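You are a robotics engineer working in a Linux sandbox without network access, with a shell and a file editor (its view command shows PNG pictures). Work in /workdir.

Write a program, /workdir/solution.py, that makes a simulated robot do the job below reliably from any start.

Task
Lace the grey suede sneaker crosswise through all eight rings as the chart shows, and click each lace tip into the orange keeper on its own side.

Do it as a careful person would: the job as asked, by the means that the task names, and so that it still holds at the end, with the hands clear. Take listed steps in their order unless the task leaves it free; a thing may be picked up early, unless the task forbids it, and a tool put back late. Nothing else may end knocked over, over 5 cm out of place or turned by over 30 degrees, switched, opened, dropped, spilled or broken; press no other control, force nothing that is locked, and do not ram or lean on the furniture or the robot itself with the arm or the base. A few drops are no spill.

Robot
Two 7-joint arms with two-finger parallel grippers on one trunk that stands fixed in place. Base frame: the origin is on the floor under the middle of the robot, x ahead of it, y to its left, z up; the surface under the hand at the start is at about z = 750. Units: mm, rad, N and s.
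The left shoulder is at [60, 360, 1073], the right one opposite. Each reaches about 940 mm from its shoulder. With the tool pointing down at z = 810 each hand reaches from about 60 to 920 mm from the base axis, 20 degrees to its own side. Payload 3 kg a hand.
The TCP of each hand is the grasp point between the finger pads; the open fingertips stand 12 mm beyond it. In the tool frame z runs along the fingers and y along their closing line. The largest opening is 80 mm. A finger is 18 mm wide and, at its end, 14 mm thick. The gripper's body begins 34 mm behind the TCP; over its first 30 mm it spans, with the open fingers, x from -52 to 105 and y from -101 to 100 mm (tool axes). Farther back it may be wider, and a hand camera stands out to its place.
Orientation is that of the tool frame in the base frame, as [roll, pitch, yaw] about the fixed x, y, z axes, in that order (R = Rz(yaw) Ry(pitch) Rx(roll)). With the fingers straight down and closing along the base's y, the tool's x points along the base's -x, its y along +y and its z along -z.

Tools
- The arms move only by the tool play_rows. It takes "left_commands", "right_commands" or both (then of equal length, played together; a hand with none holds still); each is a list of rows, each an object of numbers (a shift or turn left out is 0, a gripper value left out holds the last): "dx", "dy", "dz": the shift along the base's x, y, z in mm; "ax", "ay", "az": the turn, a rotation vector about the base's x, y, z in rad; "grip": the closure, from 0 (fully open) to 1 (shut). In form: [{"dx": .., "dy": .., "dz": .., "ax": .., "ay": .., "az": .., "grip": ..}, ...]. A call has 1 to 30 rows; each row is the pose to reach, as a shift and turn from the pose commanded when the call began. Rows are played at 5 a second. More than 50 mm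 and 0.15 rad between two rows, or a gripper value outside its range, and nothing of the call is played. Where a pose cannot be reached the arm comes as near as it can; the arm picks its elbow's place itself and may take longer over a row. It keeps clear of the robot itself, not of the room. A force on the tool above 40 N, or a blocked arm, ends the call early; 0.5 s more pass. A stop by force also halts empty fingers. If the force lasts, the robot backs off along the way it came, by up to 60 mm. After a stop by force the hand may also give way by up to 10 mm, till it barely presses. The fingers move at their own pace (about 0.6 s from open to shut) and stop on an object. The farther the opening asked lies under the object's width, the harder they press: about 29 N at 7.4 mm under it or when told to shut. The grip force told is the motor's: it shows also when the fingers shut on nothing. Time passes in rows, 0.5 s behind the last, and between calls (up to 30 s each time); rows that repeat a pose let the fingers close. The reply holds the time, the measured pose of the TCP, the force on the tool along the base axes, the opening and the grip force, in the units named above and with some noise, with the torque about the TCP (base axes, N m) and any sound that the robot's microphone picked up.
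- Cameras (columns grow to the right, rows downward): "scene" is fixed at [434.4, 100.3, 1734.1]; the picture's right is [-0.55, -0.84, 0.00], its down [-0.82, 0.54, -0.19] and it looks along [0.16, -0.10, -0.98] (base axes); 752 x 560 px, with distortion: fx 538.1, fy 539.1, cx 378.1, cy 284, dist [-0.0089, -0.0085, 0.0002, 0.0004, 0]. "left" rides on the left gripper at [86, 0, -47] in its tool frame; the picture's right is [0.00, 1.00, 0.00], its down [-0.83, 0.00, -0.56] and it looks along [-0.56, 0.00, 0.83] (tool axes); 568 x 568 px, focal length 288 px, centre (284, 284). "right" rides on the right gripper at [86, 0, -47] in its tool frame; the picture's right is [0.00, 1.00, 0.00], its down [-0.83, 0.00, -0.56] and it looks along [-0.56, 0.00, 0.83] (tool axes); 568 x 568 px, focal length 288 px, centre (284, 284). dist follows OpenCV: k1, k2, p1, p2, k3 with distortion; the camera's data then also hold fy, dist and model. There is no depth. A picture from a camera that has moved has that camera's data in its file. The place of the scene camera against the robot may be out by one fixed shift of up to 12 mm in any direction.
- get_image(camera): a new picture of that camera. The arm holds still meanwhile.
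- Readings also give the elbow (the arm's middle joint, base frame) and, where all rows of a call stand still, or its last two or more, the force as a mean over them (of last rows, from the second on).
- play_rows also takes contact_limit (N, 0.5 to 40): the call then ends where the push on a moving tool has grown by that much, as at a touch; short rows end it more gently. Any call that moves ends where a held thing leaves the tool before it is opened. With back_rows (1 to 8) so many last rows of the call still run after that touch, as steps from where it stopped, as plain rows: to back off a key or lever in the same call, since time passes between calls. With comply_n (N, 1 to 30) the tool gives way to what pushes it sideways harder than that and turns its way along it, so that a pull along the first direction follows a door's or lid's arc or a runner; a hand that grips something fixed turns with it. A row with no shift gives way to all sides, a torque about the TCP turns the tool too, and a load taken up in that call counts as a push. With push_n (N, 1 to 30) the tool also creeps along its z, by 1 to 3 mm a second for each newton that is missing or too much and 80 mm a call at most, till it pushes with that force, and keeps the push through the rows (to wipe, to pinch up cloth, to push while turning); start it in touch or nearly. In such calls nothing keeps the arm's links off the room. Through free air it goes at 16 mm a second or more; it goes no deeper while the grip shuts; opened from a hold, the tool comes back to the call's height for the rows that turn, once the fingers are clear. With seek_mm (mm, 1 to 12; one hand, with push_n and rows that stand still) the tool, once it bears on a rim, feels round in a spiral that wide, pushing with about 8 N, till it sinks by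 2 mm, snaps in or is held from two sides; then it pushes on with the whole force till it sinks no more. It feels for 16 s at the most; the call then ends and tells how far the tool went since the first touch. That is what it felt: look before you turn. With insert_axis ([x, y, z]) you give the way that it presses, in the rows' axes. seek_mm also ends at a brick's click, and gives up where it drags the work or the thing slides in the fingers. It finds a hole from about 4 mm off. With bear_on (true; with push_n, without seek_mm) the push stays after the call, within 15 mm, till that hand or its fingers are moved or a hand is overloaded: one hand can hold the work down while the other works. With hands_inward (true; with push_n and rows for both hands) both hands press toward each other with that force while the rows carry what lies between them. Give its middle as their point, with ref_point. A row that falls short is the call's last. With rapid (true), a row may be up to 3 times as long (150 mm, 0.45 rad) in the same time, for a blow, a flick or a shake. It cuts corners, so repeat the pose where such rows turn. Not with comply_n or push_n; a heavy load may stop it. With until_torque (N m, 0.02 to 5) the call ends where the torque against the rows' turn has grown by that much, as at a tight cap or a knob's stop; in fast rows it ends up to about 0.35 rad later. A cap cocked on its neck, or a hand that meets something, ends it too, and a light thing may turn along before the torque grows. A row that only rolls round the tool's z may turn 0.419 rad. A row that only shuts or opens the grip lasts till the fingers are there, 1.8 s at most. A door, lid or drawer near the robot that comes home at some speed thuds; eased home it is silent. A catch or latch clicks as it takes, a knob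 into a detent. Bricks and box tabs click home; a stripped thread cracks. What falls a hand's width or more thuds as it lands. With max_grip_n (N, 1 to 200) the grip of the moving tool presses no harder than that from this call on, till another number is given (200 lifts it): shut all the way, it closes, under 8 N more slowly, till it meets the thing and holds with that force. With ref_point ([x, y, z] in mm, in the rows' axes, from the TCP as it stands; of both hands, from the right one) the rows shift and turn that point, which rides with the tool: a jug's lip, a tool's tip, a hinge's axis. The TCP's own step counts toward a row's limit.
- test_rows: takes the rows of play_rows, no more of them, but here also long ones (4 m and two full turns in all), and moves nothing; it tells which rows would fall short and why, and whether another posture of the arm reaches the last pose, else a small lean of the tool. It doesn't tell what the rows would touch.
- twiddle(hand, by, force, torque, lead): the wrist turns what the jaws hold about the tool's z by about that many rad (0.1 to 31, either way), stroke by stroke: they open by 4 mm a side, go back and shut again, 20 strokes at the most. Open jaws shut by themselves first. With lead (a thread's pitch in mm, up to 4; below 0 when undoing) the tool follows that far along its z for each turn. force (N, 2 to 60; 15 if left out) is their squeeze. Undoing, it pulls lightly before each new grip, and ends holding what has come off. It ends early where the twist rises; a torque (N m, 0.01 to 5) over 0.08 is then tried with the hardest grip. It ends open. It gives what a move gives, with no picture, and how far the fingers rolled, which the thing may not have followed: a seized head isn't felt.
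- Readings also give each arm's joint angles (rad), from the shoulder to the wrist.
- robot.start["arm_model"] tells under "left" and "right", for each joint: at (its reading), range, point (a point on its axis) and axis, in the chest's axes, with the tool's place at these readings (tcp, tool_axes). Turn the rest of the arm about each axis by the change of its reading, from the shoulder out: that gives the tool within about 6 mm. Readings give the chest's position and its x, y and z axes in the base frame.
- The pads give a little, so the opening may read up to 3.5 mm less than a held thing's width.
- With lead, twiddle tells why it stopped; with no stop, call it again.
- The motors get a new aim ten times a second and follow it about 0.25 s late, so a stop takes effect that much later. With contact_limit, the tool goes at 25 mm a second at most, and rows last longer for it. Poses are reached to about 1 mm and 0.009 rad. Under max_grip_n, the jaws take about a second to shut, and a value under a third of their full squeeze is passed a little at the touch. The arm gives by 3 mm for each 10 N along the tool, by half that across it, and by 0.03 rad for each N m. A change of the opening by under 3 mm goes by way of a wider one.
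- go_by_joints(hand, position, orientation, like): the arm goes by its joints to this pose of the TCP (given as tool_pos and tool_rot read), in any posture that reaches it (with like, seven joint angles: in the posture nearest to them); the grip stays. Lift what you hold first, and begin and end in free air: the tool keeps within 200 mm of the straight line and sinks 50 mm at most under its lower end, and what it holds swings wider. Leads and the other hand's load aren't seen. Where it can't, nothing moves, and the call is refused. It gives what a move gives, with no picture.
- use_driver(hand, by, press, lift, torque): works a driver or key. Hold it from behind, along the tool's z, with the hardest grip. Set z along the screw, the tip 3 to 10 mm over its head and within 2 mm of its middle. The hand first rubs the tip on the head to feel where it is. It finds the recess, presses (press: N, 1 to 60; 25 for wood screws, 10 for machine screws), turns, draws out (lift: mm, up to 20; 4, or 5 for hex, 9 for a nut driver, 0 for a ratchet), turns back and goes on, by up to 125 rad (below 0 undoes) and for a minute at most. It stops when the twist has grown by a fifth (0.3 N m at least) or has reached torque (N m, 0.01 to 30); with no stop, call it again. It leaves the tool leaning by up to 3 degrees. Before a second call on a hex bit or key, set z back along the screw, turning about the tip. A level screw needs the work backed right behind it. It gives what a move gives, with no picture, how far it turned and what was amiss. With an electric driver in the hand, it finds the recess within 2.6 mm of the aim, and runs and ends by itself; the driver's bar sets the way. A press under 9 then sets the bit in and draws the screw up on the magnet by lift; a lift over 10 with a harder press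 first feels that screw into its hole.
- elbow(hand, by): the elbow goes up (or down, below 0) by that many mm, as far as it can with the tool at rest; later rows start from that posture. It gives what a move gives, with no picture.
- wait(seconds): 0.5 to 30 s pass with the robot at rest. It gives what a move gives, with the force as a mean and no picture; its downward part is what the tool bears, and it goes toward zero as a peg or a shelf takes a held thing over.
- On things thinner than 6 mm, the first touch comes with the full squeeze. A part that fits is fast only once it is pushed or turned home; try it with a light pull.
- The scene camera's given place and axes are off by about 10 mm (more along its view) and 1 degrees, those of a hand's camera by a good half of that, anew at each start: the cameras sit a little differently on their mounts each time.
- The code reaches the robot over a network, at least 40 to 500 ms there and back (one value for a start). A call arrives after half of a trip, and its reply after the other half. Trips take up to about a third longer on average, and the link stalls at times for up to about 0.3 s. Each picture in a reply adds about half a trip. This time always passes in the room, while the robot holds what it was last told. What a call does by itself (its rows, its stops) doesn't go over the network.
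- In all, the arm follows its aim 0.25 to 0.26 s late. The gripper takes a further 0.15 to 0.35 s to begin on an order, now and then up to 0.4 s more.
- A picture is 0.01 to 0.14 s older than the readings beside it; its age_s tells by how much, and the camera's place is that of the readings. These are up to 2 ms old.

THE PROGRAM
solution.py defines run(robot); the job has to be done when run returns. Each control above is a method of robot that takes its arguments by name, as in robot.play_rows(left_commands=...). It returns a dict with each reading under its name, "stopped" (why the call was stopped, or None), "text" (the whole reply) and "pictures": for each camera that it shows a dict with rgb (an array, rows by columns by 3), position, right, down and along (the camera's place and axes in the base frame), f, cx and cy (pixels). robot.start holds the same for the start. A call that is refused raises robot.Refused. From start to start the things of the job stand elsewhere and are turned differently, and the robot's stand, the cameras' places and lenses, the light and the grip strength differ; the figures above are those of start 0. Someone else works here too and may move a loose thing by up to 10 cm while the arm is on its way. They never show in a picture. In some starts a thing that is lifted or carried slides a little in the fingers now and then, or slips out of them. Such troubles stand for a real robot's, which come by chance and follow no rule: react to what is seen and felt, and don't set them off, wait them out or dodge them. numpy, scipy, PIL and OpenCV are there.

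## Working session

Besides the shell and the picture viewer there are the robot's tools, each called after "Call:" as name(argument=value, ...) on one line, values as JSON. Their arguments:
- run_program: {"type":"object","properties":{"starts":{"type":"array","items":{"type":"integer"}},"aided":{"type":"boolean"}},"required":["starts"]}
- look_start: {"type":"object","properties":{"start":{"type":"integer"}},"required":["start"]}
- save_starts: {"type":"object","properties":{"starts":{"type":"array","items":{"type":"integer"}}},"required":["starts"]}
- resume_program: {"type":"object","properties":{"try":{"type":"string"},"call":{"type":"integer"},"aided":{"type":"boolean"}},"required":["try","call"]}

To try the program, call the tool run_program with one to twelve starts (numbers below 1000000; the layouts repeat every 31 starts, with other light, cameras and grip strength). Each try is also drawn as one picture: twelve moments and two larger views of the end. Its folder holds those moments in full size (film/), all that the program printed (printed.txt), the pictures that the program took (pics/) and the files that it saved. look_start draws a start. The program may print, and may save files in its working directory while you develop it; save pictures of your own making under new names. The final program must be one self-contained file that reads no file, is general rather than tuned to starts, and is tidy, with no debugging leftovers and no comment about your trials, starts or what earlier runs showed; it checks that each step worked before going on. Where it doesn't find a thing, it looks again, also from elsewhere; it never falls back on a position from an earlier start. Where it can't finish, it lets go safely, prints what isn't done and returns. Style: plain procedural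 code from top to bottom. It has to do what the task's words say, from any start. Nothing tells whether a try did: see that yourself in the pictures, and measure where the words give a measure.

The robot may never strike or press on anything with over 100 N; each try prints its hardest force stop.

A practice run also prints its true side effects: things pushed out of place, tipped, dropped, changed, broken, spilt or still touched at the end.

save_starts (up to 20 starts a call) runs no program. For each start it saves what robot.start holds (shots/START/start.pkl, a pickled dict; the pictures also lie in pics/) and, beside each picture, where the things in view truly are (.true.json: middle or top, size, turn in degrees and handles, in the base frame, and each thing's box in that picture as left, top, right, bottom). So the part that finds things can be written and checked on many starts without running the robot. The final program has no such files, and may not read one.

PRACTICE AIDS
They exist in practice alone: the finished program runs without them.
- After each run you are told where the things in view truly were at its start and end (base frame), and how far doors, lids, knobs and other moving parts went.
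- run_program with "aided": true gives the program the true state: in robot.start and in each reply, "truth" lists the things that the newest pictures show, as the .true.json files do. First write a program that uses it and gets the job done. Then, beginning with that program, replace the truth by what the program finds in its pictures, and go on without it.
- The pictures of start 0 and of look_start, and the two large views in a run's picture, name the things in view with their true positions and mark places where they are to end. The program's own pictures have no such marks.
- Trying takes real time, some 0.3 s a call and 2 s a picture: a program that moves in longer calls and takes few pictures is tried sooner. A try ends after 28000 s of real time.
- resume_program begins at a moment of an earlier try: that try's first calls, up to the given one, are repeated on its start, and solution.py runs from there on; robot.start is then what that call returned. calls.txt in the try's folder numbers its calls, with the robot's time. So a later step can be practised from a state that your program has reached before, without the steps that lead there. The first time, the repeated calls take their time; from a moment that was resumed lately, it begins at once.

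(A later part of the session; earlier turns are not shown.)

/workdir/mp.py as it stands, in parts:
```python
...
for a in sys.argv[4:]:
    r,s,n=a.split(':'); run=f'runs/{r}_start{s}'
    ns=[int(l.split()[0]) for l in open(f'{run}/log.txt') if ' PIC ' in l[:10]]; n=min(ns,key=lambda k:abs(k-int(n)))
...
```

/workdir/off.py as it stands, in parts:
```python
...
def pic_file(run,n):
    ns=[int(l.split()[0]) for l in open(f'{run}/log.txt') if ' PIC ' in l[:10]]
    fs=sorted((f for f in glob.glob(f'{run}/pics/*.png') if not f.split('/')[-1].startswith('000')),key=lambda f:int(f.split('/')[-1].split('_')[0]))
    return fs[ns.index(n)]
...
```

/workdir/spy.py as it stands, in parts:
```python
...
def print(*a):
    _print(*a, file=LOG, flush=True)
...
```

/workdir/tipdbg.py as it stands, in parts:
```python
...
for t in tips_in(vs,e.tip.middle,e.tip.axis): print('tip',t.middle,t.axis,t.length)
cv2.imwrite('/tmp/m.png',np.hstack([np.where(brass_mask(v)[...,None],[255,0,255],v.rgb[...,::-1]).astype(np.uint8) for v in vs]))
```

Call:
run_program(starts=[94,96,105,107,109,110,114,115,121,123,101,112], aided=true)

```text
start 94: the program ran to its end; ended at 1067 s after 567 calls; force stops 0; side effects: none; picture: runs/033_start94/film.png
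truly, at the start (base frame, mm): white shoelace middle [743.0, -25.0, 757.0]; brass lace tip middle [696.0, 71.0, 753.0], turned -148.0 degrees; white shoelace middle [535.0, -157.0, 757.0]; brass lace tip middle [468.0, -73.0, 753.0], turned -148.0 degrees; grey suede sneaker middle [634.0, -83.0, 812.0], turned -148.0 degrees; lacing chart middle [851.0, -327.0, 892.0], turned -141.0 degrees
truly, at the end (base frame, mm): white shoelace middle [655.0, -81.0, 829.0]; brass lace tip middle [669.0, -114.0, 883.0], turned 1.0 degrees; white shoelace middle [625.0, -103.0, 829.0]; brass lace tip middle [647.0, -127.0, 883.0], turned -116.0 degrees
truly, parts that move: brown card box lid flap turns from 90 (shut) to 0 (open) degrees: 0 at the start, 0 to 0 on the way, 0 at the end; brown card box right lid wing turns from 90 (shut) to 0 (open) degrees: 0 at the start, 0 to 0 on the way, 0 at the end; brown card box lid turns from 90 (shut) to 0 (open) degrees: 0 at the start, 0 to 0 on the way, 0 at the end; brown card box left lid wing turns from 90 (shut) to 0 (open) degrees: 0 at the start, 0 to 0 on the way, 0 at the end; brown card box back wall turns from 90 (shut) to 0 (open) degrees: -0 at the start, -0 to -0 on the way, -0 at the end; brown card box right back ear turns from 90 (shut) to 0 (open) degrees: 0 at the start, 0 to 0 on the way, 0 at the end; brown card box left back ear turns from 90 (shut) to 0 (open) degrees: 0 at the start, 0 to 0 on the way, 0 at the end; brown card box right side turns from 90 (shut) to 0 (open) degrees: 0 at the start, 0 to 0 on the way, 0 at the end
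[(4, True), (4, True)]
calls 567 cpu 12

start 96: the program ran to its end; ended at 1215 s after 571 calls; force stops 0; side effects: none; picture: runs/033_start96/film.png
truly, at the start (base frame, mm): white shoelace middle [754.0, 68.0, 757.0]; brass lace tip middle [674.0, 139.0, 753.0], turned -125.0 degrees; white shoelace middle [614.0, -133.0, 757.0]; brass lace tip middle [519.0, -83.0, 753.0], turned -125.0 degrees; grey suede sneaker middle [676.0, -27.0, 812.0], turned -125.0 degrees; lacing chart middle [937.0, -199.0, 892.0], turned -136.0 degrees
truly, at the end (base frame, mm): white shoelace middle [696.0, -18.0, 828.0]; brass lace tip middle [721.0, -45.0, 883.0], turned -43.0 degrees; white shoelace middle [676.0, -52.0, 828.0]; brass lace tip middle [706.0, -66.0, 883.0], turned -168.0 degrees
truly, parts that move: brown card box lid flap turns from 90 (shut) to 0 (open) degrees: 0 at the start, 0 to 0 on the way, 0 at the end; brown card box right lid wing turns from 90 (shut) to 0 (open) degrees: 0 at the start, 0 to 0 on the way, 0 at the end; brown card box lid turns from 90 (shut) to 0 (open) degrees: 0 at the start, 0 to 0 on the way, 0 at the end; brown card box left lid wing turns from 90 (shut) to 0 (open) degrees: 0 at the start, 0 to 0 on the way, 0 at the end; brown card box back wall turns from 90 (shut) to 0 (open) degrees: -0 at the start, -0 to -0 on the way, -0 at the end; brown card box right back ear turns from 90 (shut) to 0 (open) degrees: 0 at the start, 0 to 0 on the way, 0 at the end; brown card box left back ear turns from 90 (shut) to 0 (open) degrees: 0 at the start, 0 to 0 on the way, 0 at the end; brown card box right side turns from 90 (shut) to 0 (open) degrees: 0 at the start, 0 to 0 on the way, 0 at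 the end
[(4, True), (4, True)]
calls 571 cpu 12

start 105: the program ran to its end; ended at 1052 s after 552 calls; force stops 0; side effects: none; picture: runs/033_start105/film.png
truly, at the start (base frame, mm): white shoelace middle [736.0, -109.0, 757.0]; brass lace tip middle [706.0, -6.0, 753.0], turned -157.0 degrees; white shoelace middle [510.0, -204.0, 757.0]; brass lace tip middle [457.0, -110.0, 753.0], turned -157.0 degrees; grey suede sneaker middle [619.0, -147.0, 812.0], turned -157.0 degrees
truly, at the end (base frame, mm): white shoelace middle [643.0, -151.0, 827.0]; brass lace tip middle [649.0, -185.0, 883.0], turned -95.0 degrees; white shoelace middle [605.0, -166.0, 828.0]; brass lace tip middle [625.0, -195.0, 883.0], turned 167.0 degrees
truly, parts that move: brown card box lid flap turns from 90 (shut) to 0 (open) degrees: 0 at the start, 0 to 0 on the way, 0 at the end; brown card box lid turns from 90 (shut) to 0 (open) degrees: 0 at the start, 0 to 0 on the way, 0 at the end; brown card box left lid wing turns from 90 (shut) to 0 (open) degrees: 0 at the start, 0 to 0 on the way, 0 at the end; brown card box right lid wing turns from 90 (shut) to 0 (open) degrees: 0 at the start, 0 to 0 on the way, 0 at the end; brown card box back wall turns from 90 (shut) to 0 (open) degrees: -0 at the start, -0 to -0 on the way, -0 at the end; brown card box left back ear turns from 90 (shut) to 0 (open) degrees: 0 at the start, 0 to 0 on the way, 0 at the end; brown card box right back ear turns from 90 (shut) to 0 (open) degrees: 0 at the start, 0 to 0 on the way, 0 at the end; brown card box right side turns from 90 (shut) to 0 (open) degrees: 0 at the start, 0 to 0 on the way, 0 at the end
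[(4, True), (4, True)]
calls 552 cpu 11

start 107: the program ran to its end; ended at 1231 s after 597 calls; force stops 0; side effects: none; picture: runs/033_start107/film.png
truly, at the start (base frame, mm): white shoelace middle [719.0, -17.0, 757.0]; brass lace tip middle [667.0, 76.0, 753.0], turned -144.0 degrees; white shoelace middle [521.0, -162.0, 757.0]; brass lace tip middle [448.0, -83.0, 753.0], turned -144.0 degrees; grey suede sneaker middle [615.0, -82.0, 812.0], turned -144.0 degrees; lacing chart middle [870.0, -313.0, 892.0], turned -119.0 degrees
truly, at the end (base frame, mm): white shoelace middle [624.0, -65.0, 829.0]; brass lace tip middle [646.0, -107.0, 883.0], turned -164.0 degrees; white shoelace middle [599.0, -98.0, 829.0]; brass lace tip middle [625.0, -122.0, 883.0], turned -130.0 degrees
truly, parts that move: brown card box lid flap turns from 90 (shut) to 0 (open) degrees: 0 at the start, 0 to 0 on the way, 0 at the end; brown card box lid turns from 90 (shut) to 0 (open) degrees: 0 at the start, 0 to 0 on the way, 0 at the end; brown card box left lid wing turns from 90 (shut) to 0 (open) degrees: 0 at the start, 0 to 0 on the way, 0 at the end; brown card box right lid wing turns from 90 (shut) to 0 (open) degrees: 0 at the start, 0 to 0 on the way, 0 at the end; brown card box back wall turns from 90 (shut) to 0 (open) degrees: -0 at the start, -0 to -0 on the way, -0 at the end; brown card box right back ear turns from 90 (shut) to 0 (open) degrees: 0 at the start, 0 to 0 on the way, 0 at the end; brown card box left back ear turns from 90 (shut) to 0 (open) degrees: 0 at the start, 0 to 0 on the way, 0 at the end; brown card box right side turns from 90 (shut) to 0 (open) degrees: 0 at the start, 0 to 0 on the way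, 0 at the end
[(4, True), (4, True)]
calls 597 cpu 12

start 109: the program ran to its end; ended at 1603 s after 716 calls; force stops 0; side effects: none; picture: runs/033_start109/film.png
truly, at the start (base frame, mm): white shoelace middle [755.0, 167.0, 757.0]; brass lace tip middle [672.0, 233.0, 753.0], turned -122.0 degrees; white shoelace middle [625.0, -41.0, 757.0]; brass lace tip middle [528.0, 5.0, 753.0], turned -122.0 degrees; lacing chart middle [911.0, -240.0, 892.0], turned -131.0 degrees; grey suede sneaker middle [682.0, 68.0, 812.0], turned -122.0 degrees
truly, at the end (base frame, mm): white shoelace middle [689.0, 85.0, 833.0]; brass lace tip middle [725.0, 55.0, 883.0], turned 117.0 degrees; white shoelace middle [681.0, 46.0, 829.0]; brass lace tip middle [711.0, 34.0, 883.0], turned -90.0 degrees
truly, parts that move: brown card box lid flap turns from 90 (shut) to 0 (open) degrees: 0 at the start, 0 to 0 on the way, 0 at the end; brown card box lid turns from 90 (shut) to 0 (open) degrees: 0 at the start, 0 to 0 on the way, 0 at the end; brown card box left lid wing turns from 90 (shut) to 0 (open) degrees: 0 at the start, 0 to 0 on the way, 0 at the end; brown card box left back ear turns from 90 (shut) to 0 (open) degrees: 0 at the start, 0 to 0 on the way, 0 at the end; brown card box right lid wing turns from 90 (shut) to 0 (open) degrees: 0 at the start, 0 to 0 on the way, 0 at the end; brown card box back wall turns from 90 (shut) to 0 (open) degrees: -0 at the start, -0 to -0 on the way, -0 at the end; brown card box right back ear turns from 90 (shut) to 0 (open) degrees: 0 at the start, 0 to 0 on the way, 0 at the end; brown card box right side turns from 90 (shut) to 0 (open) degrees: 0 at the start, 0 to 0 on the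 way, 0 at the end
[(4, True), (4, True)]
calls 716 cpu 24

start 110: the program ran to its end; ended at 1364 s after 653 calls; force stops 0; side effects: none; picture: runs/033_start110/film.png
truly, at the start (base frame, mm): white shoelace middle [615.0, -61.0, 757.0]; brass lace tip middle [526.0, -1.0, 753.0], turned -117.0 degrees; white shoelace middle [502.0, -279.0, 757.0]; brass lace tip middle [402.0, -241.0, 753.0], turned -117.0 degrees; grey suede sneaker middle [550.0, -166.0, 812.0], turned -117.0 degrees
truly, at the end (base frame, mm): white shoelace middle [563.0, -152.0, 830.0]; brass lace tip middle [598.0, -176.0, 883.0], turned 134.0 degrees; white shoelace middle [540.0, -182.0, 836.0]; brass lace tip middle [586.0, -199.0, 883.0], turned -116.0 degrees
truly, parts that move: brown card box lid flap turns from 90 (shut) to 0 (open) degrees: 0 at the start, 0 to 0 on the way, 0 at the end; brown card box right lid wing turns from 90 (shut) to 0 (open) degrees: 0 at the start, 0 to 0 on the way, 0 at the end; brown card box lid turns from 90 (shut) to 0 (open) degrees: 0 at the start, 0 to 0 on the way, 0 at the end; brown card box left lid wing turns from 90 (shut) to 0 (open) degrees: 0 at the start, 0 to 0 on the way, 0 at the end; brown card box right back ear turns from 90 (shut) to 0 (open) degrees: 0 at the start, 0 to 0 on the way, 0 at the end; brown card box back wall turns from 90 (shut) to 0 (open) degrees: -0 at the start, -0 to -0 on the way, -0 at the end; brown card box left back ear turns from 90 (shut) to 0 (open) degrees: 0 at the start, 0 to 0 on the way, 0 at the end; brown card box right side turns from 90 (shut) to 0 (open) degrees: 0 at the start, 0 to 0 on the way, 0 at the end
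[(4, True), (4, True)]
calls 653 cpu 14

start 114: the program ran to its end; ended at 1329 s after 633 calls; force stops 0; side effects: none; picture: runs/033_start114/film.png
truly, at the start (base frame, mm): white shoelace middle [787.0, 132.0, 757.0]; brass lace tip middle [691.0, 179.0, 753.0], turned -110.0 degrees; white shoelace middle [705.0, -99.0, 757.0]; brass lace tip middle [600.0, -75.0, 753.0], turned -110.0 degrees; grey suede sneaker middle [737.0, 19.0, 812.0], turned -110.0 degrees
truly, at the end (base frame, mm): white shoelace middle [762.0, 33.0, 827.0]; brass lace tip middle [788.0, 15.0, 883.0], turned -5.0 degrees; white shoelace middle [744.0, -3.0, 829.0]; brass lace tip middle [779.0, -9.0, 883.0], turned -110.0 degrees
truly, parts that move: brown card box lid flap turns from 90 (shut) to 0 (open) degrees: 0 at the start, 0 to 0 on the way, 0 at the end; brown card box right lid wing turns from 90 (shut) to 0 (open) degrees: 0 at the start, 0 to 0 on the way, 0 at the end; brown card box lid turns from 90 (shut) to 0 (open) degrees: 0 at the start, 0 to 0 on the way, 0 at the end; brown card box left lid wing turns from 90 (shut) to 0 (open) degrees: 0 at the start, 0 to 0 on the way, 0 at the end; brown card box right back ear turns from 90 (shut) to 0 (open) degrees: 0 at the start, 0 to 0 on the way, 0 at the end; brown card box back wall turns from 90 (shut) to 0 (open) degrees: -0 at the start, -0 to -0 on the way, 0 at the end; brown card box left back ear turns from 90 (shut) to 0 (open) degrees: 0 at the start, 0 to 0 on the way, 0 at the end; brown card box right side turns from 90 (shut) to 0 (open) degrees: 0 at the start, 0 to 0 on the way, 0 at the end
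[(4, True), (4, True)]
calls 633 cpu 20

start 115: the program ran to its end; ended at 1186 s after 588 calls; force stops 0; side effects: none; picture: runs/033_start115/film.png
truly, at the start (base frame, mm): white shoelace middle [694.0, 54.0, 757.0]; brass lace tip middle [625.0, 135.0, 753.0], turned -133.0 degrees; white shoelace middle [526.0, -126.0, 757.0]; brass lace tip middle [440.0, -62.0, 753.0], turned -133.0 degrees; grey suede sneaker middle [603.0, -29.0, 812.0], turned -133.0 degrees; lacing chart middle [904.0, -153.0, 892.0], turned -132.0 degrees
truly, at the end (base frame, mm): white shoelace middle [627.0, -23.0, 828.0]; brass lace tip middle [645.0, -51.0, 883.0], turned -29.0 degrees; white shoelace middle [586.0, -41.0, 835.0]; brass lace tip middle [627.0, -69.0, 883.0], turned -6.0 degrees
truly, parts that move: brown card box lid flap turns from 90 (shut) to 0 (open) degrees: 0 at the start, 0 to 0 on the way, 0 at the end; brown card box right lid wing turns from 90 (shut) to 0 (open) degrees: 0 at the start, 0 to 0 on the way, 0 at the end; brown card box lid turns from 90 (shut) to 0 (open) degrees: 0 at the start, 0 to 0 on the way, 0 at the end; brown card box left lid wing turns from 90 (shut) to 0 (open) degrees: 0 at the start, 0 to 0 on the way, 0 at the end; brown card box back wall turns from 90 (shut) to 0 (open) degrees: -0 at the start, -0 to -0 on the way, -0 at the end; brown card box right back ear turns from 90 (shut) to 0 (open) degrees: 0 at the start, 0 to 0 on the way, 0 at the end; brown card box left back ear turns from 90 (shut) to 0 (open) degrees: 0 at the start, 0 to 0 on the way, 0 at the end; brown card box right side turns from 90 (shut) to 0 (open) degrees: 0 at the start, 0 to 0 on the way, 0 at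 the end
[(4, True), (4, True)]
calls 588 cpu 12

start 121: the program ran to its end; ended at 1083 s after 587 calls; force stops 0; side effects: none; picture: runs/033_start121/film.png
truly, at the start (base frame, mm): white shoelace middle [755.0, -44.0, 757.0]; brass lace tip middle [706.0, 52.0, 753.0], turned -146.0 degrees; white shoelace middle [551.0, -180.0, 757.0]; brass lace tip middle [481.0, -98.0, 753.0], turned -146.0 degrees; grey suede sneaker middle [648.0, -104.0, 812.0], turned -146.0 degrees; lacing chart middle [824.0, -334.0, 892.0], turned -136.0 degrees
truly, at the end (base frame, mm): white shoelace middle [666.0, -102.0, 829.0]; brass lace tip middle [681.0, -133.0, 883.0], turned 34.0 degrees; white shoelace middle [636.0, -123.0, 829.0]; brass lace tip middle [659.0, -148.0, 883.0], turned -129.0 degrees
truly, parts that move: brown card box lid flap turns from 90 (shut) to 0 (open) degrees: 0 at the start, 0 to 0 on the way, 0 at the end; brown card box lid turns from 90 (shut) to 0 (open) degrees: 0 at the start, 0 to 0 on the way, 0 at the end; brown card box right lid wing turns from 90 (shut) to 0 (open) degrees: 0 at the start, 0 to 0 on the way, 0 at the end; brown card box left lid wing turns from 90 (shut) to 0 (open) degrees: 0 at the start, 0 to 0 on the way, 0 at the end; brown card box back wall turns from 90 (shut) to 0 (open) degrees: -0 at the start, -0 to -0 on the way, -0 at the end; brown card box left back ear turns from 90 (shut) to 0 (open) degrees: 0 at the start, 0 to 0 on the way, 0 at the end; brown card box right back ear turns from 90 (shut) to 0 (open) degrees: 0 at the start, 0 to 0 on the way, 0 at the end; brown card box right side turns from 90 (shut) to 0 (open) degrees: 0 at the start, 0 to 0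 on the way, 0 at the end
[(4, True), (4, True)]
calls 587 cpu 11

start 123: the program ran to its end; ended at 1348 s after 654 calls; force stops 0; side effects: none; picture: runs/033_start123/film.png
truly, at the start (base frame, mm): white shoelace middle [785.0, 148.0, 757.0]; brass lace tip middle [721.0, 234.0, 753.0], turned -137.0 degrees; white shoelace middle [605.0, -19.0, 757.0]; brass lace tip middle [523.0, 50.0, 753.0], turned -137.0 degrees; lacing chart middle [941.0, -186.0, 892.0], turned -144.0 degrees; grey suede sneaker middle [688.0, 71.0, 812.0], turned -137.0 degrees
truly, at the end (base frame, mm): white shoelace middle [711.0, 74.0, 829.0]; brass lace tip middle [730.0, 45.0, 883.0], turned 121.0 degrees; white shoelace middle [683.0, 51.0, 831.0]; brass lace tip middle [711.0, 28.0, 883.0], turned -26.0 degrees
truly, parts that move: brown card box lid flap turns from 90 (shut) to 0 (open) degrees: 0 at the start, 0 to 0 on the way, 0 at the end; brown card box right lid wing turns from 90 (shut) to 0 (open) degrees: 0 at the start, 0 to 0 on the way, 0 at the end; brown card box lid turns from 90 (shut) to 0 (open) degrees: 0 at the start, 0 to 0 on the way, 0 at the end; brown card box left lid wing turns from 90 (shut) to 0 (open) degrees: 0 at the start, 0 to 0 on the way, 0 at the end; brown card box right back ear turns from 90 (shut) to 0 (open) degrees: 0 at the start, 0 to 0 on the way, 0 at the end; brown card box back wall turns from 90 (shut) to 0 (open) degrees: -0 at the start, -0 to -0 on the way, -0 at the end; brown card box left back ear turns from 90 (shut) to 0 (open) degrees: 0 at the start, 0 to 0 on the way, 0 at the end; brown card box left side turns from 90 (shut) to 0 (open) degrees: 0 at the start, 0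 to 0 on the way, 0 at the end
[(4, True), (4, True)]
calls 654 cpu 14

start 101: the program ran to its end; ended at 1235 s after 600 calls; force stops 1, the hardest at 40 N; side effects: none; picture: runs/033_start101/film.png
truly, at the start (base frame, mm): white shoelace middle [727.0, -104.0, 757.0]; brass lace tip middle [656.0, -24.0, 753.0], turned -132.0 degrees; white shoelace middle [563.0, -287.0, 757.0]; brass lace tip middle [476.0, -225.0, 753.0], turned -132.0 degrees; grey suede sneaker middle [638.0, -189.0, 812.0], turned -132.0 degrees
truly, at the end (base frame, mm): white shoelace middle [656.0, -176.0, 828.0]; brass lace tip middle [681.0, -209.0, 883.0], turned 20.0 degrees; white shoelace middle [633.0, -211.0, 828.0]; brass lace tip middle [664.0, -229.0, 883.0], turned -66.0 degrees
truly, parts that move: brown card box lid flap turns from 90 (shut) to 0 (open) degrees: 0 at the start, 0 to 0 on the way, 0 at the end; brown card box right lid wing turns from 90 (shut) to 0 (open) degrees: 0 at the start, 0 to 0 on the way, 0 at the end; brown card box lid turns from 90 (shut) to 0 (open) degrees: 0 at the start, 0 to 0 on the way, 0 at the end; brown card box left lid wing turns from 90 (shut) to 0 (open) degrees: 0 at the start, 0 to 0 on the way, 0 at the end; brown card box right back ear turns from 90 (shut) to 0 (open) degrees: 0 at the start, 0 to 0 on the way, 0 at the end; brown card box back wall turns from 90 (shut) to 0 (open) degrees: -0 at the start, -0 to -0 on the way, -0 at the end; brown card box left back ear turns from 90 (shut) to 0 (open) degrees: 0 at the start, 0 to 0 on the way, 0 at the end; brown card box right side turns from 90 (shut) to 0 (open) degrees: 0 at the start, 0 to 0 on the way, 0 at the end
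[(4, True), (4, True)]
calls 600 cpu 13

start 112: the program ran to its end; ended at 1128 s after 549 calls; force stops 1, the hardest at 40 N; side effects: none; picture: runs/033_start112/film.png
truly, at the start (base frame, mm): white shoelace middle [776.0, 91.0, 757.0]; brass lace tip middle [746.0, 194.0, 753.0], turned -157.0 degrees; white shoelace middle [549.0, -3.0, 757.0]; brass lace tip middle [497.0, 90.0, 753.0], turned -157.0 degrees; grey suede sneaker middle [659.0, 53.0, 812.0], turned -157.0 degrees
truly, at the end (base frame, mm): white shoelace middle [682.0, 47.0, 828.0]; brass lace tip middle [689.0, 14.0, 883.0], turned 156.0 degrees; white shoelace middle [646.0, 34.0, 830.0]; brass lace tip middle [665.0, 4.0, 883.0], turned -149.0 degrees
truly, parts that move: brown card box lid flap turns from 90 (shut) to 0 (open) degrees: 0 at the start, 0 to 0 on the way, 0 at the end; brown card box right lid wing turns from 90 (shut) to 0 (open) degrees: 0 at the start, 0 to 0 on the way, 0 at the end; brown card box lid turns from 90 (shut) to 0 (open) degrees: 0 at the start, 0 to 0 on the way, 0 at the end; brown card box left lid wing turns from 90 (shut) to 0 (open) degrees: 0 at the start, 0 to 0 on the way, 0 at the end; brown card box back wall turns from 90 (shut) to 0 (open) degrees: -0 at the start, -0 to -0 on the way, -0 at the end; brown card box right back ear turns from 90 (shut) to 0 (open) degrees: 0 at the start, 0 to 0 on the way, 0 at the end; brown card box left back ear turns from 90 (shut) to 0 (open) degrees: 0 at the start, 0 to 0 on the way, 0 at the end; brown card box right side turns from 90 (shut) to 0 (open) degrees: 0 at the start, 0 to 0 on the way, 0 at the end
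[(4, True), (4, True)]
calls 549 cpu 12
```

```bash
cd /workdir; python3 ev.py $(ls runs | grep ^033_) | sed -E 's/[0-9]+:[AB][0-3]\(-?[0-9]+,-?[0-9]+\) //g; s/[AB][0-3]r //g' | cut -c1-900; grep -c press_anew runs/033_*/log.txt | tr '\n' ' '
```

```text
== 033_start101
83:lower_!40N(-103,-178,12) 249:A4(-23,162) shoe2.8 408:put_th!(-65,-2,117) 420:push_n!(-57,7,116) 421:push_n!(-57,8,117) 512:B4(-64,-210) 531:snap 542:A4(-156,334) SHIFT 568:A4(-170,280) 587:press_!(-8,21,136) 588:press_!(-8,21,136) 589:press_!(-8,21,136) 592:snap
== 033_start105
244:A4(-113,162) shoe2.6 354:draw_o!(-71,-57,101) 356:draw_o!(-68,-66,103) shoe2.7 484:B4(-66,-222) 504:press_!(-1,-22,152) 507:press_!(-1,-20,152) 512:snap 519:A4(-225,250) 537:press_!(-7,20,138) 538:press_!(-7,20,138) 539:press_!(-7,20,138) 546:snap
== 033_start107
248:A4(-26,164) 532:B4(-110,-194) 556:snap 567:A4(-133,343) 585:snap 586:pop 591:snap
== 033_start109
117:draw_o!(-73,48,98) 190:lower_!(-39,-140,16) **192:something is in the way of the fingers.** SHIFT 211:lower_!(-28,-170,16) **211:something is in the way of the fingers.** HAUL 239:haul_l!(-69,-110,465) SHIFT 270:lower_!(-43,-198,16) **270:something is in the way of the fingers.** SHIFT 359:A4(-32,173) SHIFT 446:draw_o!(-98,53,90) 633:B4(-46,-252) 652:snap 663:A4(-109,353) SHIFT 691:A4(-116,315) 710:snap
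== 033_start110
178:draw_o!(-44,-60,109) 180:draw_o!(-44,-59,109) 182:draw_o!(-47,-61,113) 184:draw_o!(-45,-59,105) 252:A4(-26,163) 376:lower_!(-77,-44,92) 493:lower_!(-21,-44,107) 512:B4(-199,-141) **521:the tip slipped out of the fingers.** shoe4.6 535:B4(-205,-138) len-15 563:snap 574:A4(-70,346) SHIFT 599:A4(-98,310) SHIFT 627:A4(-66,270) 647:snap
== 033_start112
61:draw_o!(-96,-60,90) 63:draw_o!(-96,-61,90) 65:draw_o!(-98,-59,91) 142:close_!40N(-76,128,12) 244:A4(-38,162) 493:B4(-68,-230) len-11 shoe3.3 515:snap 526:A4(-272,258) 543:snap
== 033_start114
234:A4(-19,164) shoe3.2 402:draw_o!(-46,56,108) 471:B4(-84,-222) shoe4.2 491:press_!(-6,-22,142) 491:snap 514:A4(44,344) HAUL 533:haul_l!(-44,155,251) 545:A4(-19,205) SHIFT 550:lower_!(-43,209,16) **550:something is in the way of the fingers.** 565:A4(-15,204) SHIFT 589:A4(-25,306) 605:press_!(-5,25,142) 611:press_!(-2,22,144) 618:press_!(-5,25,136) 619:press_!(-5,25,136) 620:press_!(-5,25,136) 621:press_!(-5,25,136) 627:snap
== 033_start115
63:draw_o!(-100,-46,90) 65:draw_o!(-96,-56,92) 227:lower_!(-23,41,116) **227:something is in the way of the fingers.** shoe2.9 258:A4(-18,148) len-11 415:push_n!(-57,13,111) 430:lower_!(-52,41,108) **430:something is in the way of the fingers.** 522:B4(-124,-200) 543:snap 554:A4(-118,337) 574:press_!(-3,25,136) 575:press_!(-3,25,136) 576:press_!(-3,25,136) 582:snap
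== 033_start121
184:draw_o!(-46,-52,109) 186:draw_o!(-43,-60,111) 225:push_n!(-34,4,122) 258:A4(-82,156) 483:push_n!(-33,-13,119) 501:lower_!(-24,-45,108) 521:B4(-66,-220) 546:snap 553:A4(-198,269) 574:press_!(-6,24,150) 581:snap
== 033_start123
97:push_n!(-83,13,102) 98:push_n!(-81,16,101) 114:lower_!(-80,40,105) **114:something is in the way of the fingers.** 257:A4(-26,168) shoe3.3 429:lower_!(-52,42,108) **429:something is in the way of the fingers.** 520:B4(-65,-236) 531:thud **531:the tip slipped out of the fingers.** 559:B4(-223,-92) SHIFT 580:B4(-68,-232) len-10 604:press_!(-2,-24,151) 609:snap 620:A4(-214,292) 640:press_!(-8,22,136) 641:press_!(-8,22,136) 642:press_!(-8,22,136) 648:snap
== 033_start94
169:lower_!(-53,-39,116) **169:something is in the way of the fingers.** 269:A4(-59,163) shoe3.5 516:B4(-65,-239) 535:press_!(-2,-22,150) 535:snap 542:A4(-204,264) 561:snap
== 033_start96
247:A4(-12,177) shoe3.0 424:lower_!(-51,44,101) 501:B4(-57,-234) 520:press_!(-4,-23,146) 521:press_!(-4,-22,146) 522:press_!(-4,-22,146) 523:press_!(-4,-22,146) 524:press_!(-4,-22,146) 532:press_!(-3,-22,136) 532:snap 539:A4(-122,308) shoe2.6 556:press_!(-4,24,136) 557:press_!(-4,25,136) 558:press_!(-4,25,136) 559:press_!(-4,24,136) 565:snap
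runs/033_start101/log.txt:4 runs/033_start105/log.txt:6 runs/033_start107/log.txt:5 runs/033_start109/log.txt:0 runs/033_start110/log.txt:0 runs/033_start112/log.txt:0 runs/033_start114/log.txt:5 runs/033_start115/log.txt:5 runs/033_start121/log.txt:0 runs/033_start123/log.txt:5 runs/033_start94/log.txt:0 runs/033_start96/log.txt:5 
```

```bash
cd /workdir && python3 /tmp/k.py 033 | cut -c1-120; ls runs/033_start94/film | head -20
```

```text
033_start101 527 held [-24.3   0.   16.6] err [ 1.4 -0.3 -0.6] tilt 78 w 4.2 miss 0
033_start101 579 held [-16.9   0.   15.3] err [-1.5 -0.2 -1.2] tilt 78 w 4.4 miss 0
033_start105 499 held [-24.6  -0.   15.7] err [0.2 0.  1.4] tilt 78 w 3.8 miss 0
033_start105 530 held [-16.8   0.   15.3] err [ 2.4  0.2 -1. ] tilt 78 w 4.2 miss 0
033_start107 546 held [-23.8  -0.   17.1] err [ 2.   0.3 -1.3] tilt 78 w 4.0 miss 0
033_start107 580 held [-15.8   0.   15.1] err [-2.2  0.1 -0.6] tilt 76 w 3.4 miss 0
033_start109 649 held [-24.2  -0.   16.8] err [-5.6  0.2  0.5] tilt 79 w 3.8 miss 0
033_start109 705 held [-25.1  -0.   17.1] err [-0.  -0.7  0.2] tilt 77 w 4.2 miss 0
033_start110 554 held [-24.6   0.   17. ] err [ 0.1 -0.1  0. ] tilt 79 w 4.5 miss 0
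033_start110 638 held [-24.3   0.   16.9] err [ 2.3  0.6 -0.7] tilt 78 w 3.8 miss 0
033_start112 511 held [-25.1   0.   17.8] err [-2.8 -0.1  0.2] tilt 78 w 4.1 miss 0
033_start112 537 held [-25.  -0.  17.] err [ 4.8 -0.4 -1.4] tilt 79 w 3.6 miss 0
033_start114 486 held [-24.4  -0.   17. ] err [1.  0.2 0.4] tilt 78 w 4.1 miss 0
033_start114 601 held [-16.5   0.   15.1] err [ 0.5  0.5 -0.6] tilt 77 w 4.0 miss 0
033_start115 536 held [-25.1  -0.   15. ] err [ 3.9 -0.5  1.4] tilt 78 w 4.3 miss 0
033_start115 567 held [-16.1   0.   15.2] err [-0.7  0.3 -0.5] tilt 78 w 4.2 miss 0
033_start121 537 held [-24.3   0.   16.7] err [ 0.9  0.5 -0.8] tilt 78 w 4.2 miss 0
033_start121 569 held [-24.2  -0.   17.1] err [ 1.7 -0.2 -1.2] tilt 78 w 4.1 miss 0
033_start123 600 held [-24.9   0.   17.2] err [ 2.3  0.2 -0.4] tilt 78 w 4.1 miss 0
033_start123 632 held [-16.8   0.   15.5] err [-0.5 -0.1 -0.3] tilt 78 w 4.2 miss 0
033_start94 532 held [-24.6  -0.   17. ] err [-7.2 -0.3 -1.3] tilt 77 w 3.7 miss 0
033_start94 555 held [-24.    0.   16.8] err [ 1.6  0.9 -0.7] tilt 78 w 3.8 miss 0
033_start96 516 held [-24.2   0.   16.6] err [ 2.7 -0.3 -1.3] tilt 80 w 4.2 miss 0
033_start96 550 held [-16.5   0.   15. ] err [-0.8 -0.2 -0.3] tilt 78 w 4.0 miss 0
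00_0s.png
01_34s.png
02_73s.png
03_114s.png
04_172s.png
05_242s.png
06_384s.png
07_534s.png
08_701s.png
09_820s.png
10_961s.png
11_1067s.png
```

```bash
cd /workdir && cat > endsheet.py <<'EOF'
import sys,glob,cv2,numpy as np,json,os
# endsheet.py RUN : the program's last hand-camera picture of each try
ims=[]
for run in sorted(glob.glob('runs/%s_*'%sys.argv[1])):
    f=[p for p in sorted(glob.glob(run+'/pics/*.png'),key=lambda p:int(os.path.basename(p).split('_')[0])) if 'scene' not in p][-1]
    im=cv2.imread(f)[0:400,84:484].copy(); cv2.putText(im,run[5:],(4,16),0,.55,(0,255,255),2); ims.append(im)
while len(ims)%4: ims.append(ims[0]*0)
cv2.imwrite('/tmp/m.png',np.vstack([np.hstack(ims[i:i+4]) for i in range(0,len(ims),4)]))
EOF
python3 endsheet.py 033; python3 -c "
import cv2; print(cv2.imread('/workdir/runs/033_start94/film.png').shape, cv2.imread('/workdir/runs/033_start94/film/11_1067s.png').shape)"; ls runs/033_start94
```

```text
(1000, 1280, 3) (400, 640, 3)
calls.txt
film
film.png
log.txt
pics
printed.txt
solution.py
states.txt
```

View /tmp/m.png

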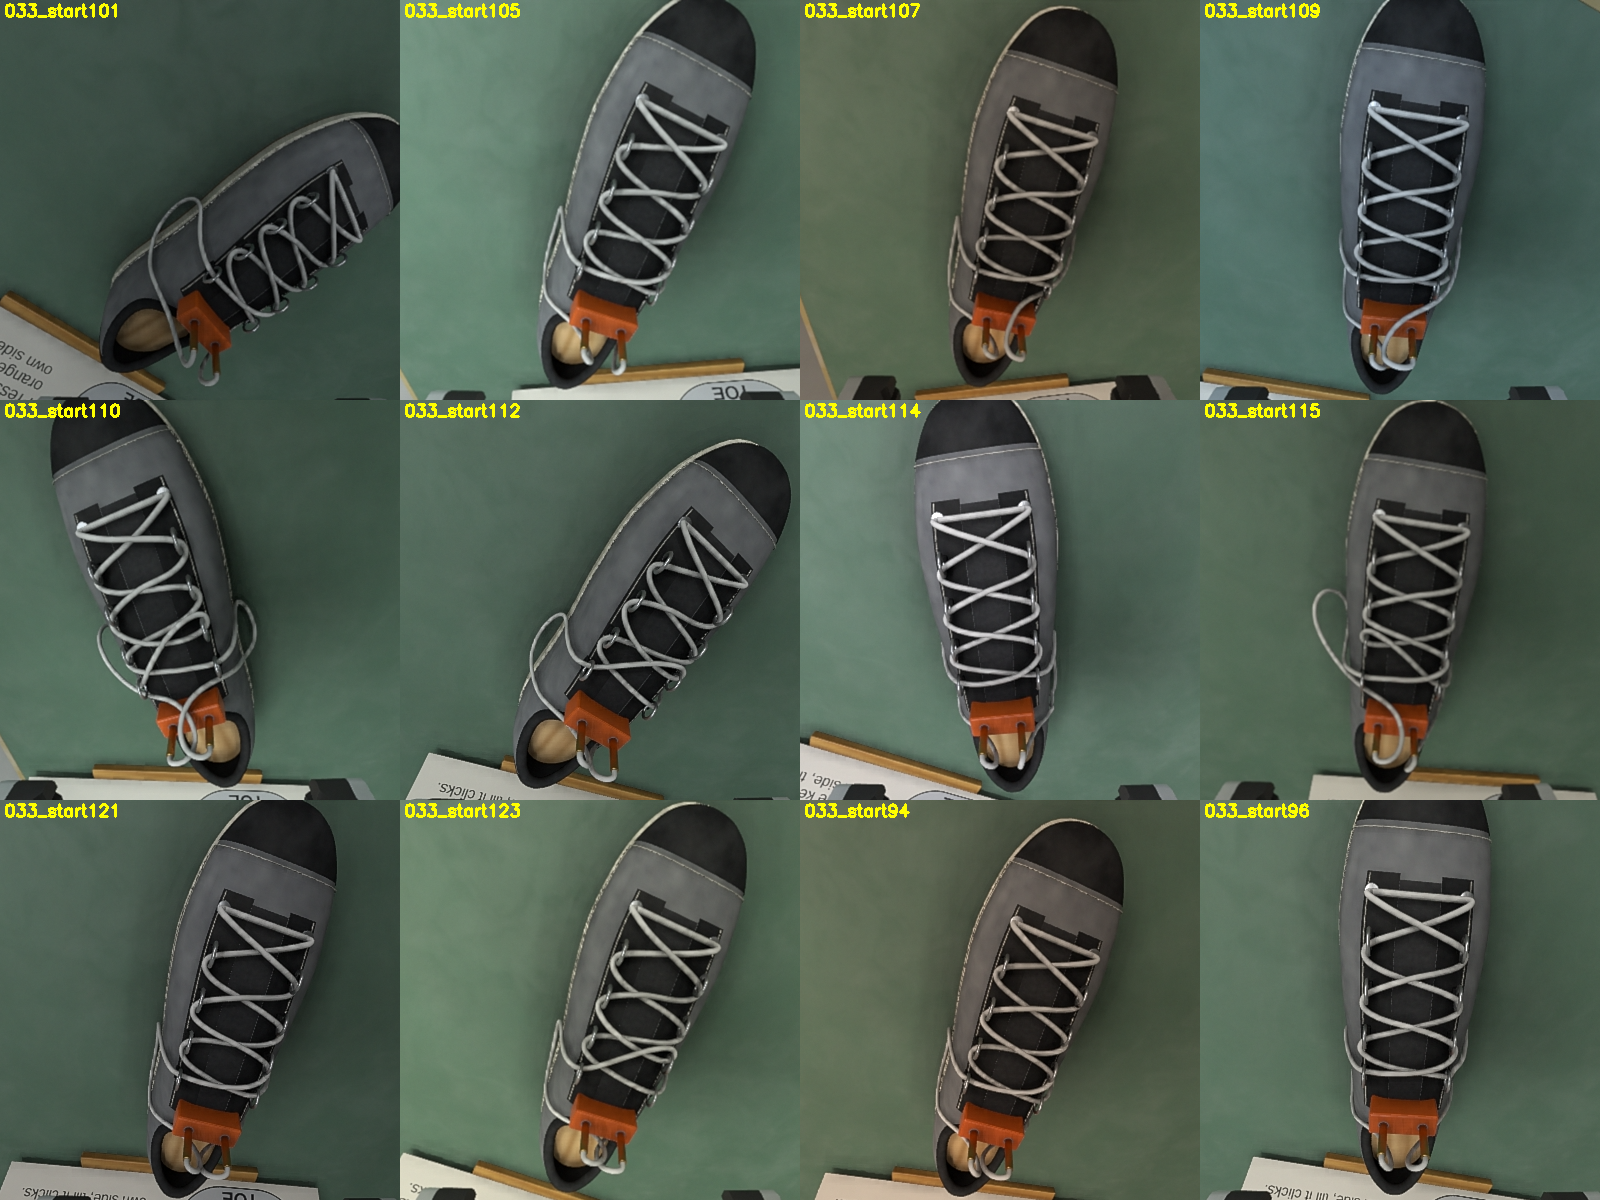

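View /workdir/runs/033_start110/film.png

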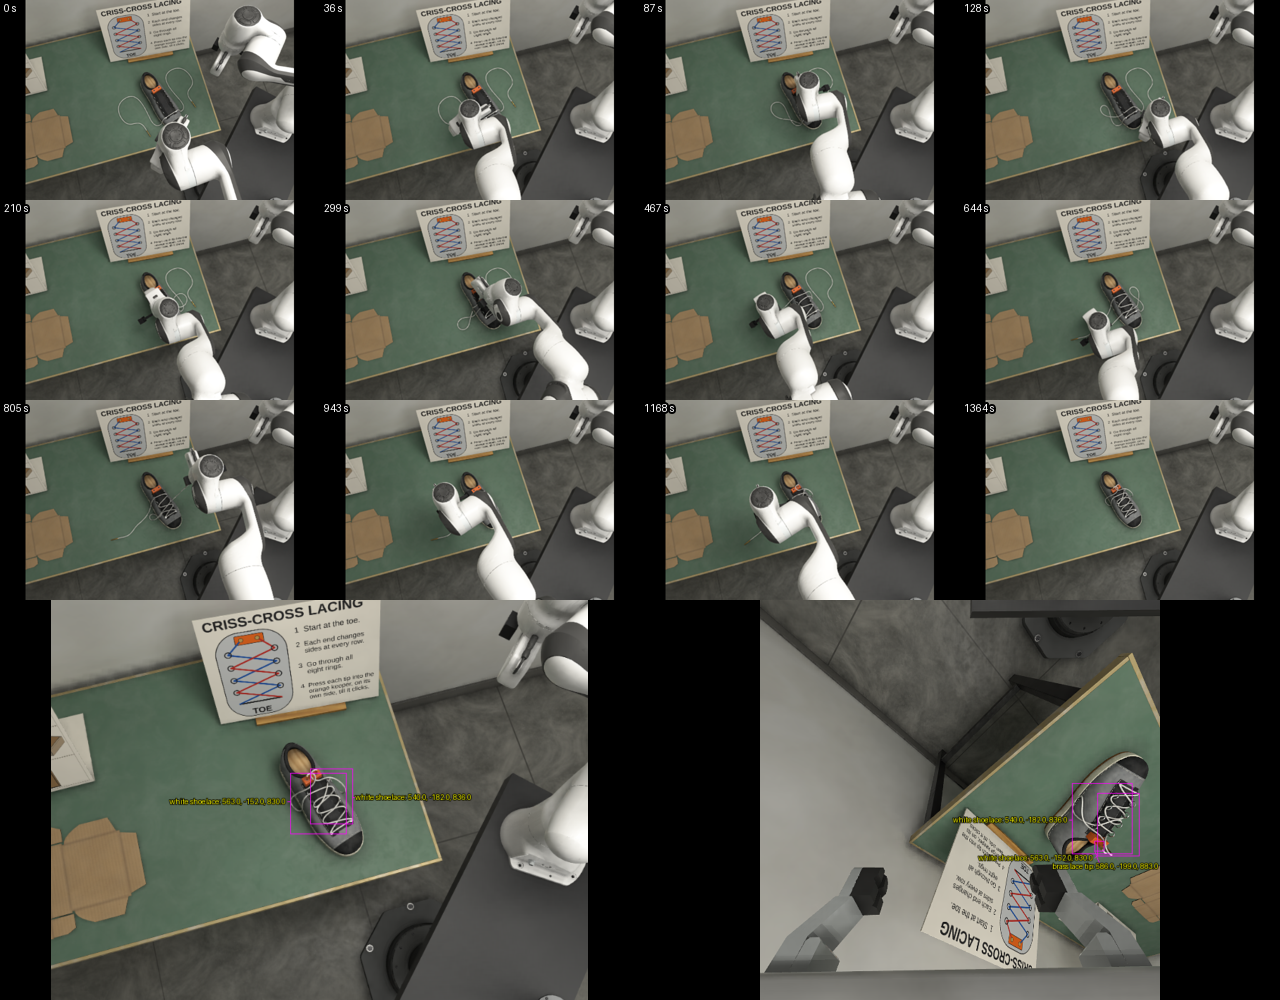

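```bash
cd /workdir && cat > zoom.py <<'EOF'
import sys,glob,cv2,numpy as np,os
# zoom.py RUN:START[:k] ... : the laced part of the k-th last hand picture, enlarged
ims=[]
for a in sys.argv[1:]:
    r,s,*k=a.split(':'); run=f'runs/{r}_start{s}'
    f=[p for p in sorted(glob.glob(run+'/pics/*.png'),key=lambda p:int(os.path.basename(p).split('_')[0])) if 'scene' not in p][-int(k[0]) if k else -1]
    im=cv2.imread(f); b,g,r_=cv2.split(im.astype(float)); o=(r_>1.7*g)&(r_>2.2*b)&(r_>50); y,x=np.argwhere(o).mean(0).astype(int)
    im=cv2.copyMakeBorder(im,300,300,300,300,0)[y+300-230:y+300+70,x+300-130:x+300+130]
    im=cv2.resize(im,None,fx=2,fy=2,interpolation=cv2.INTER_CUBIC); im=(255*(im/255.)**0.7).astype(np.uint8); cv2.putText(im,a,(4,16),0,.55,(0,255,255),2); ims.append(im)
while len(ims)%3: ims.append(ims[0]*0)
cv2.imwrite('/tmp/m.png',np.vstack([np.hstack(ims[i:i+3]) for i in range(0,len(ims),3)]))
EOF
python3 zoom.py 033:110 033:115 033:123 033:110:2 033:115:2 033:112
```

```text
(no output)
```

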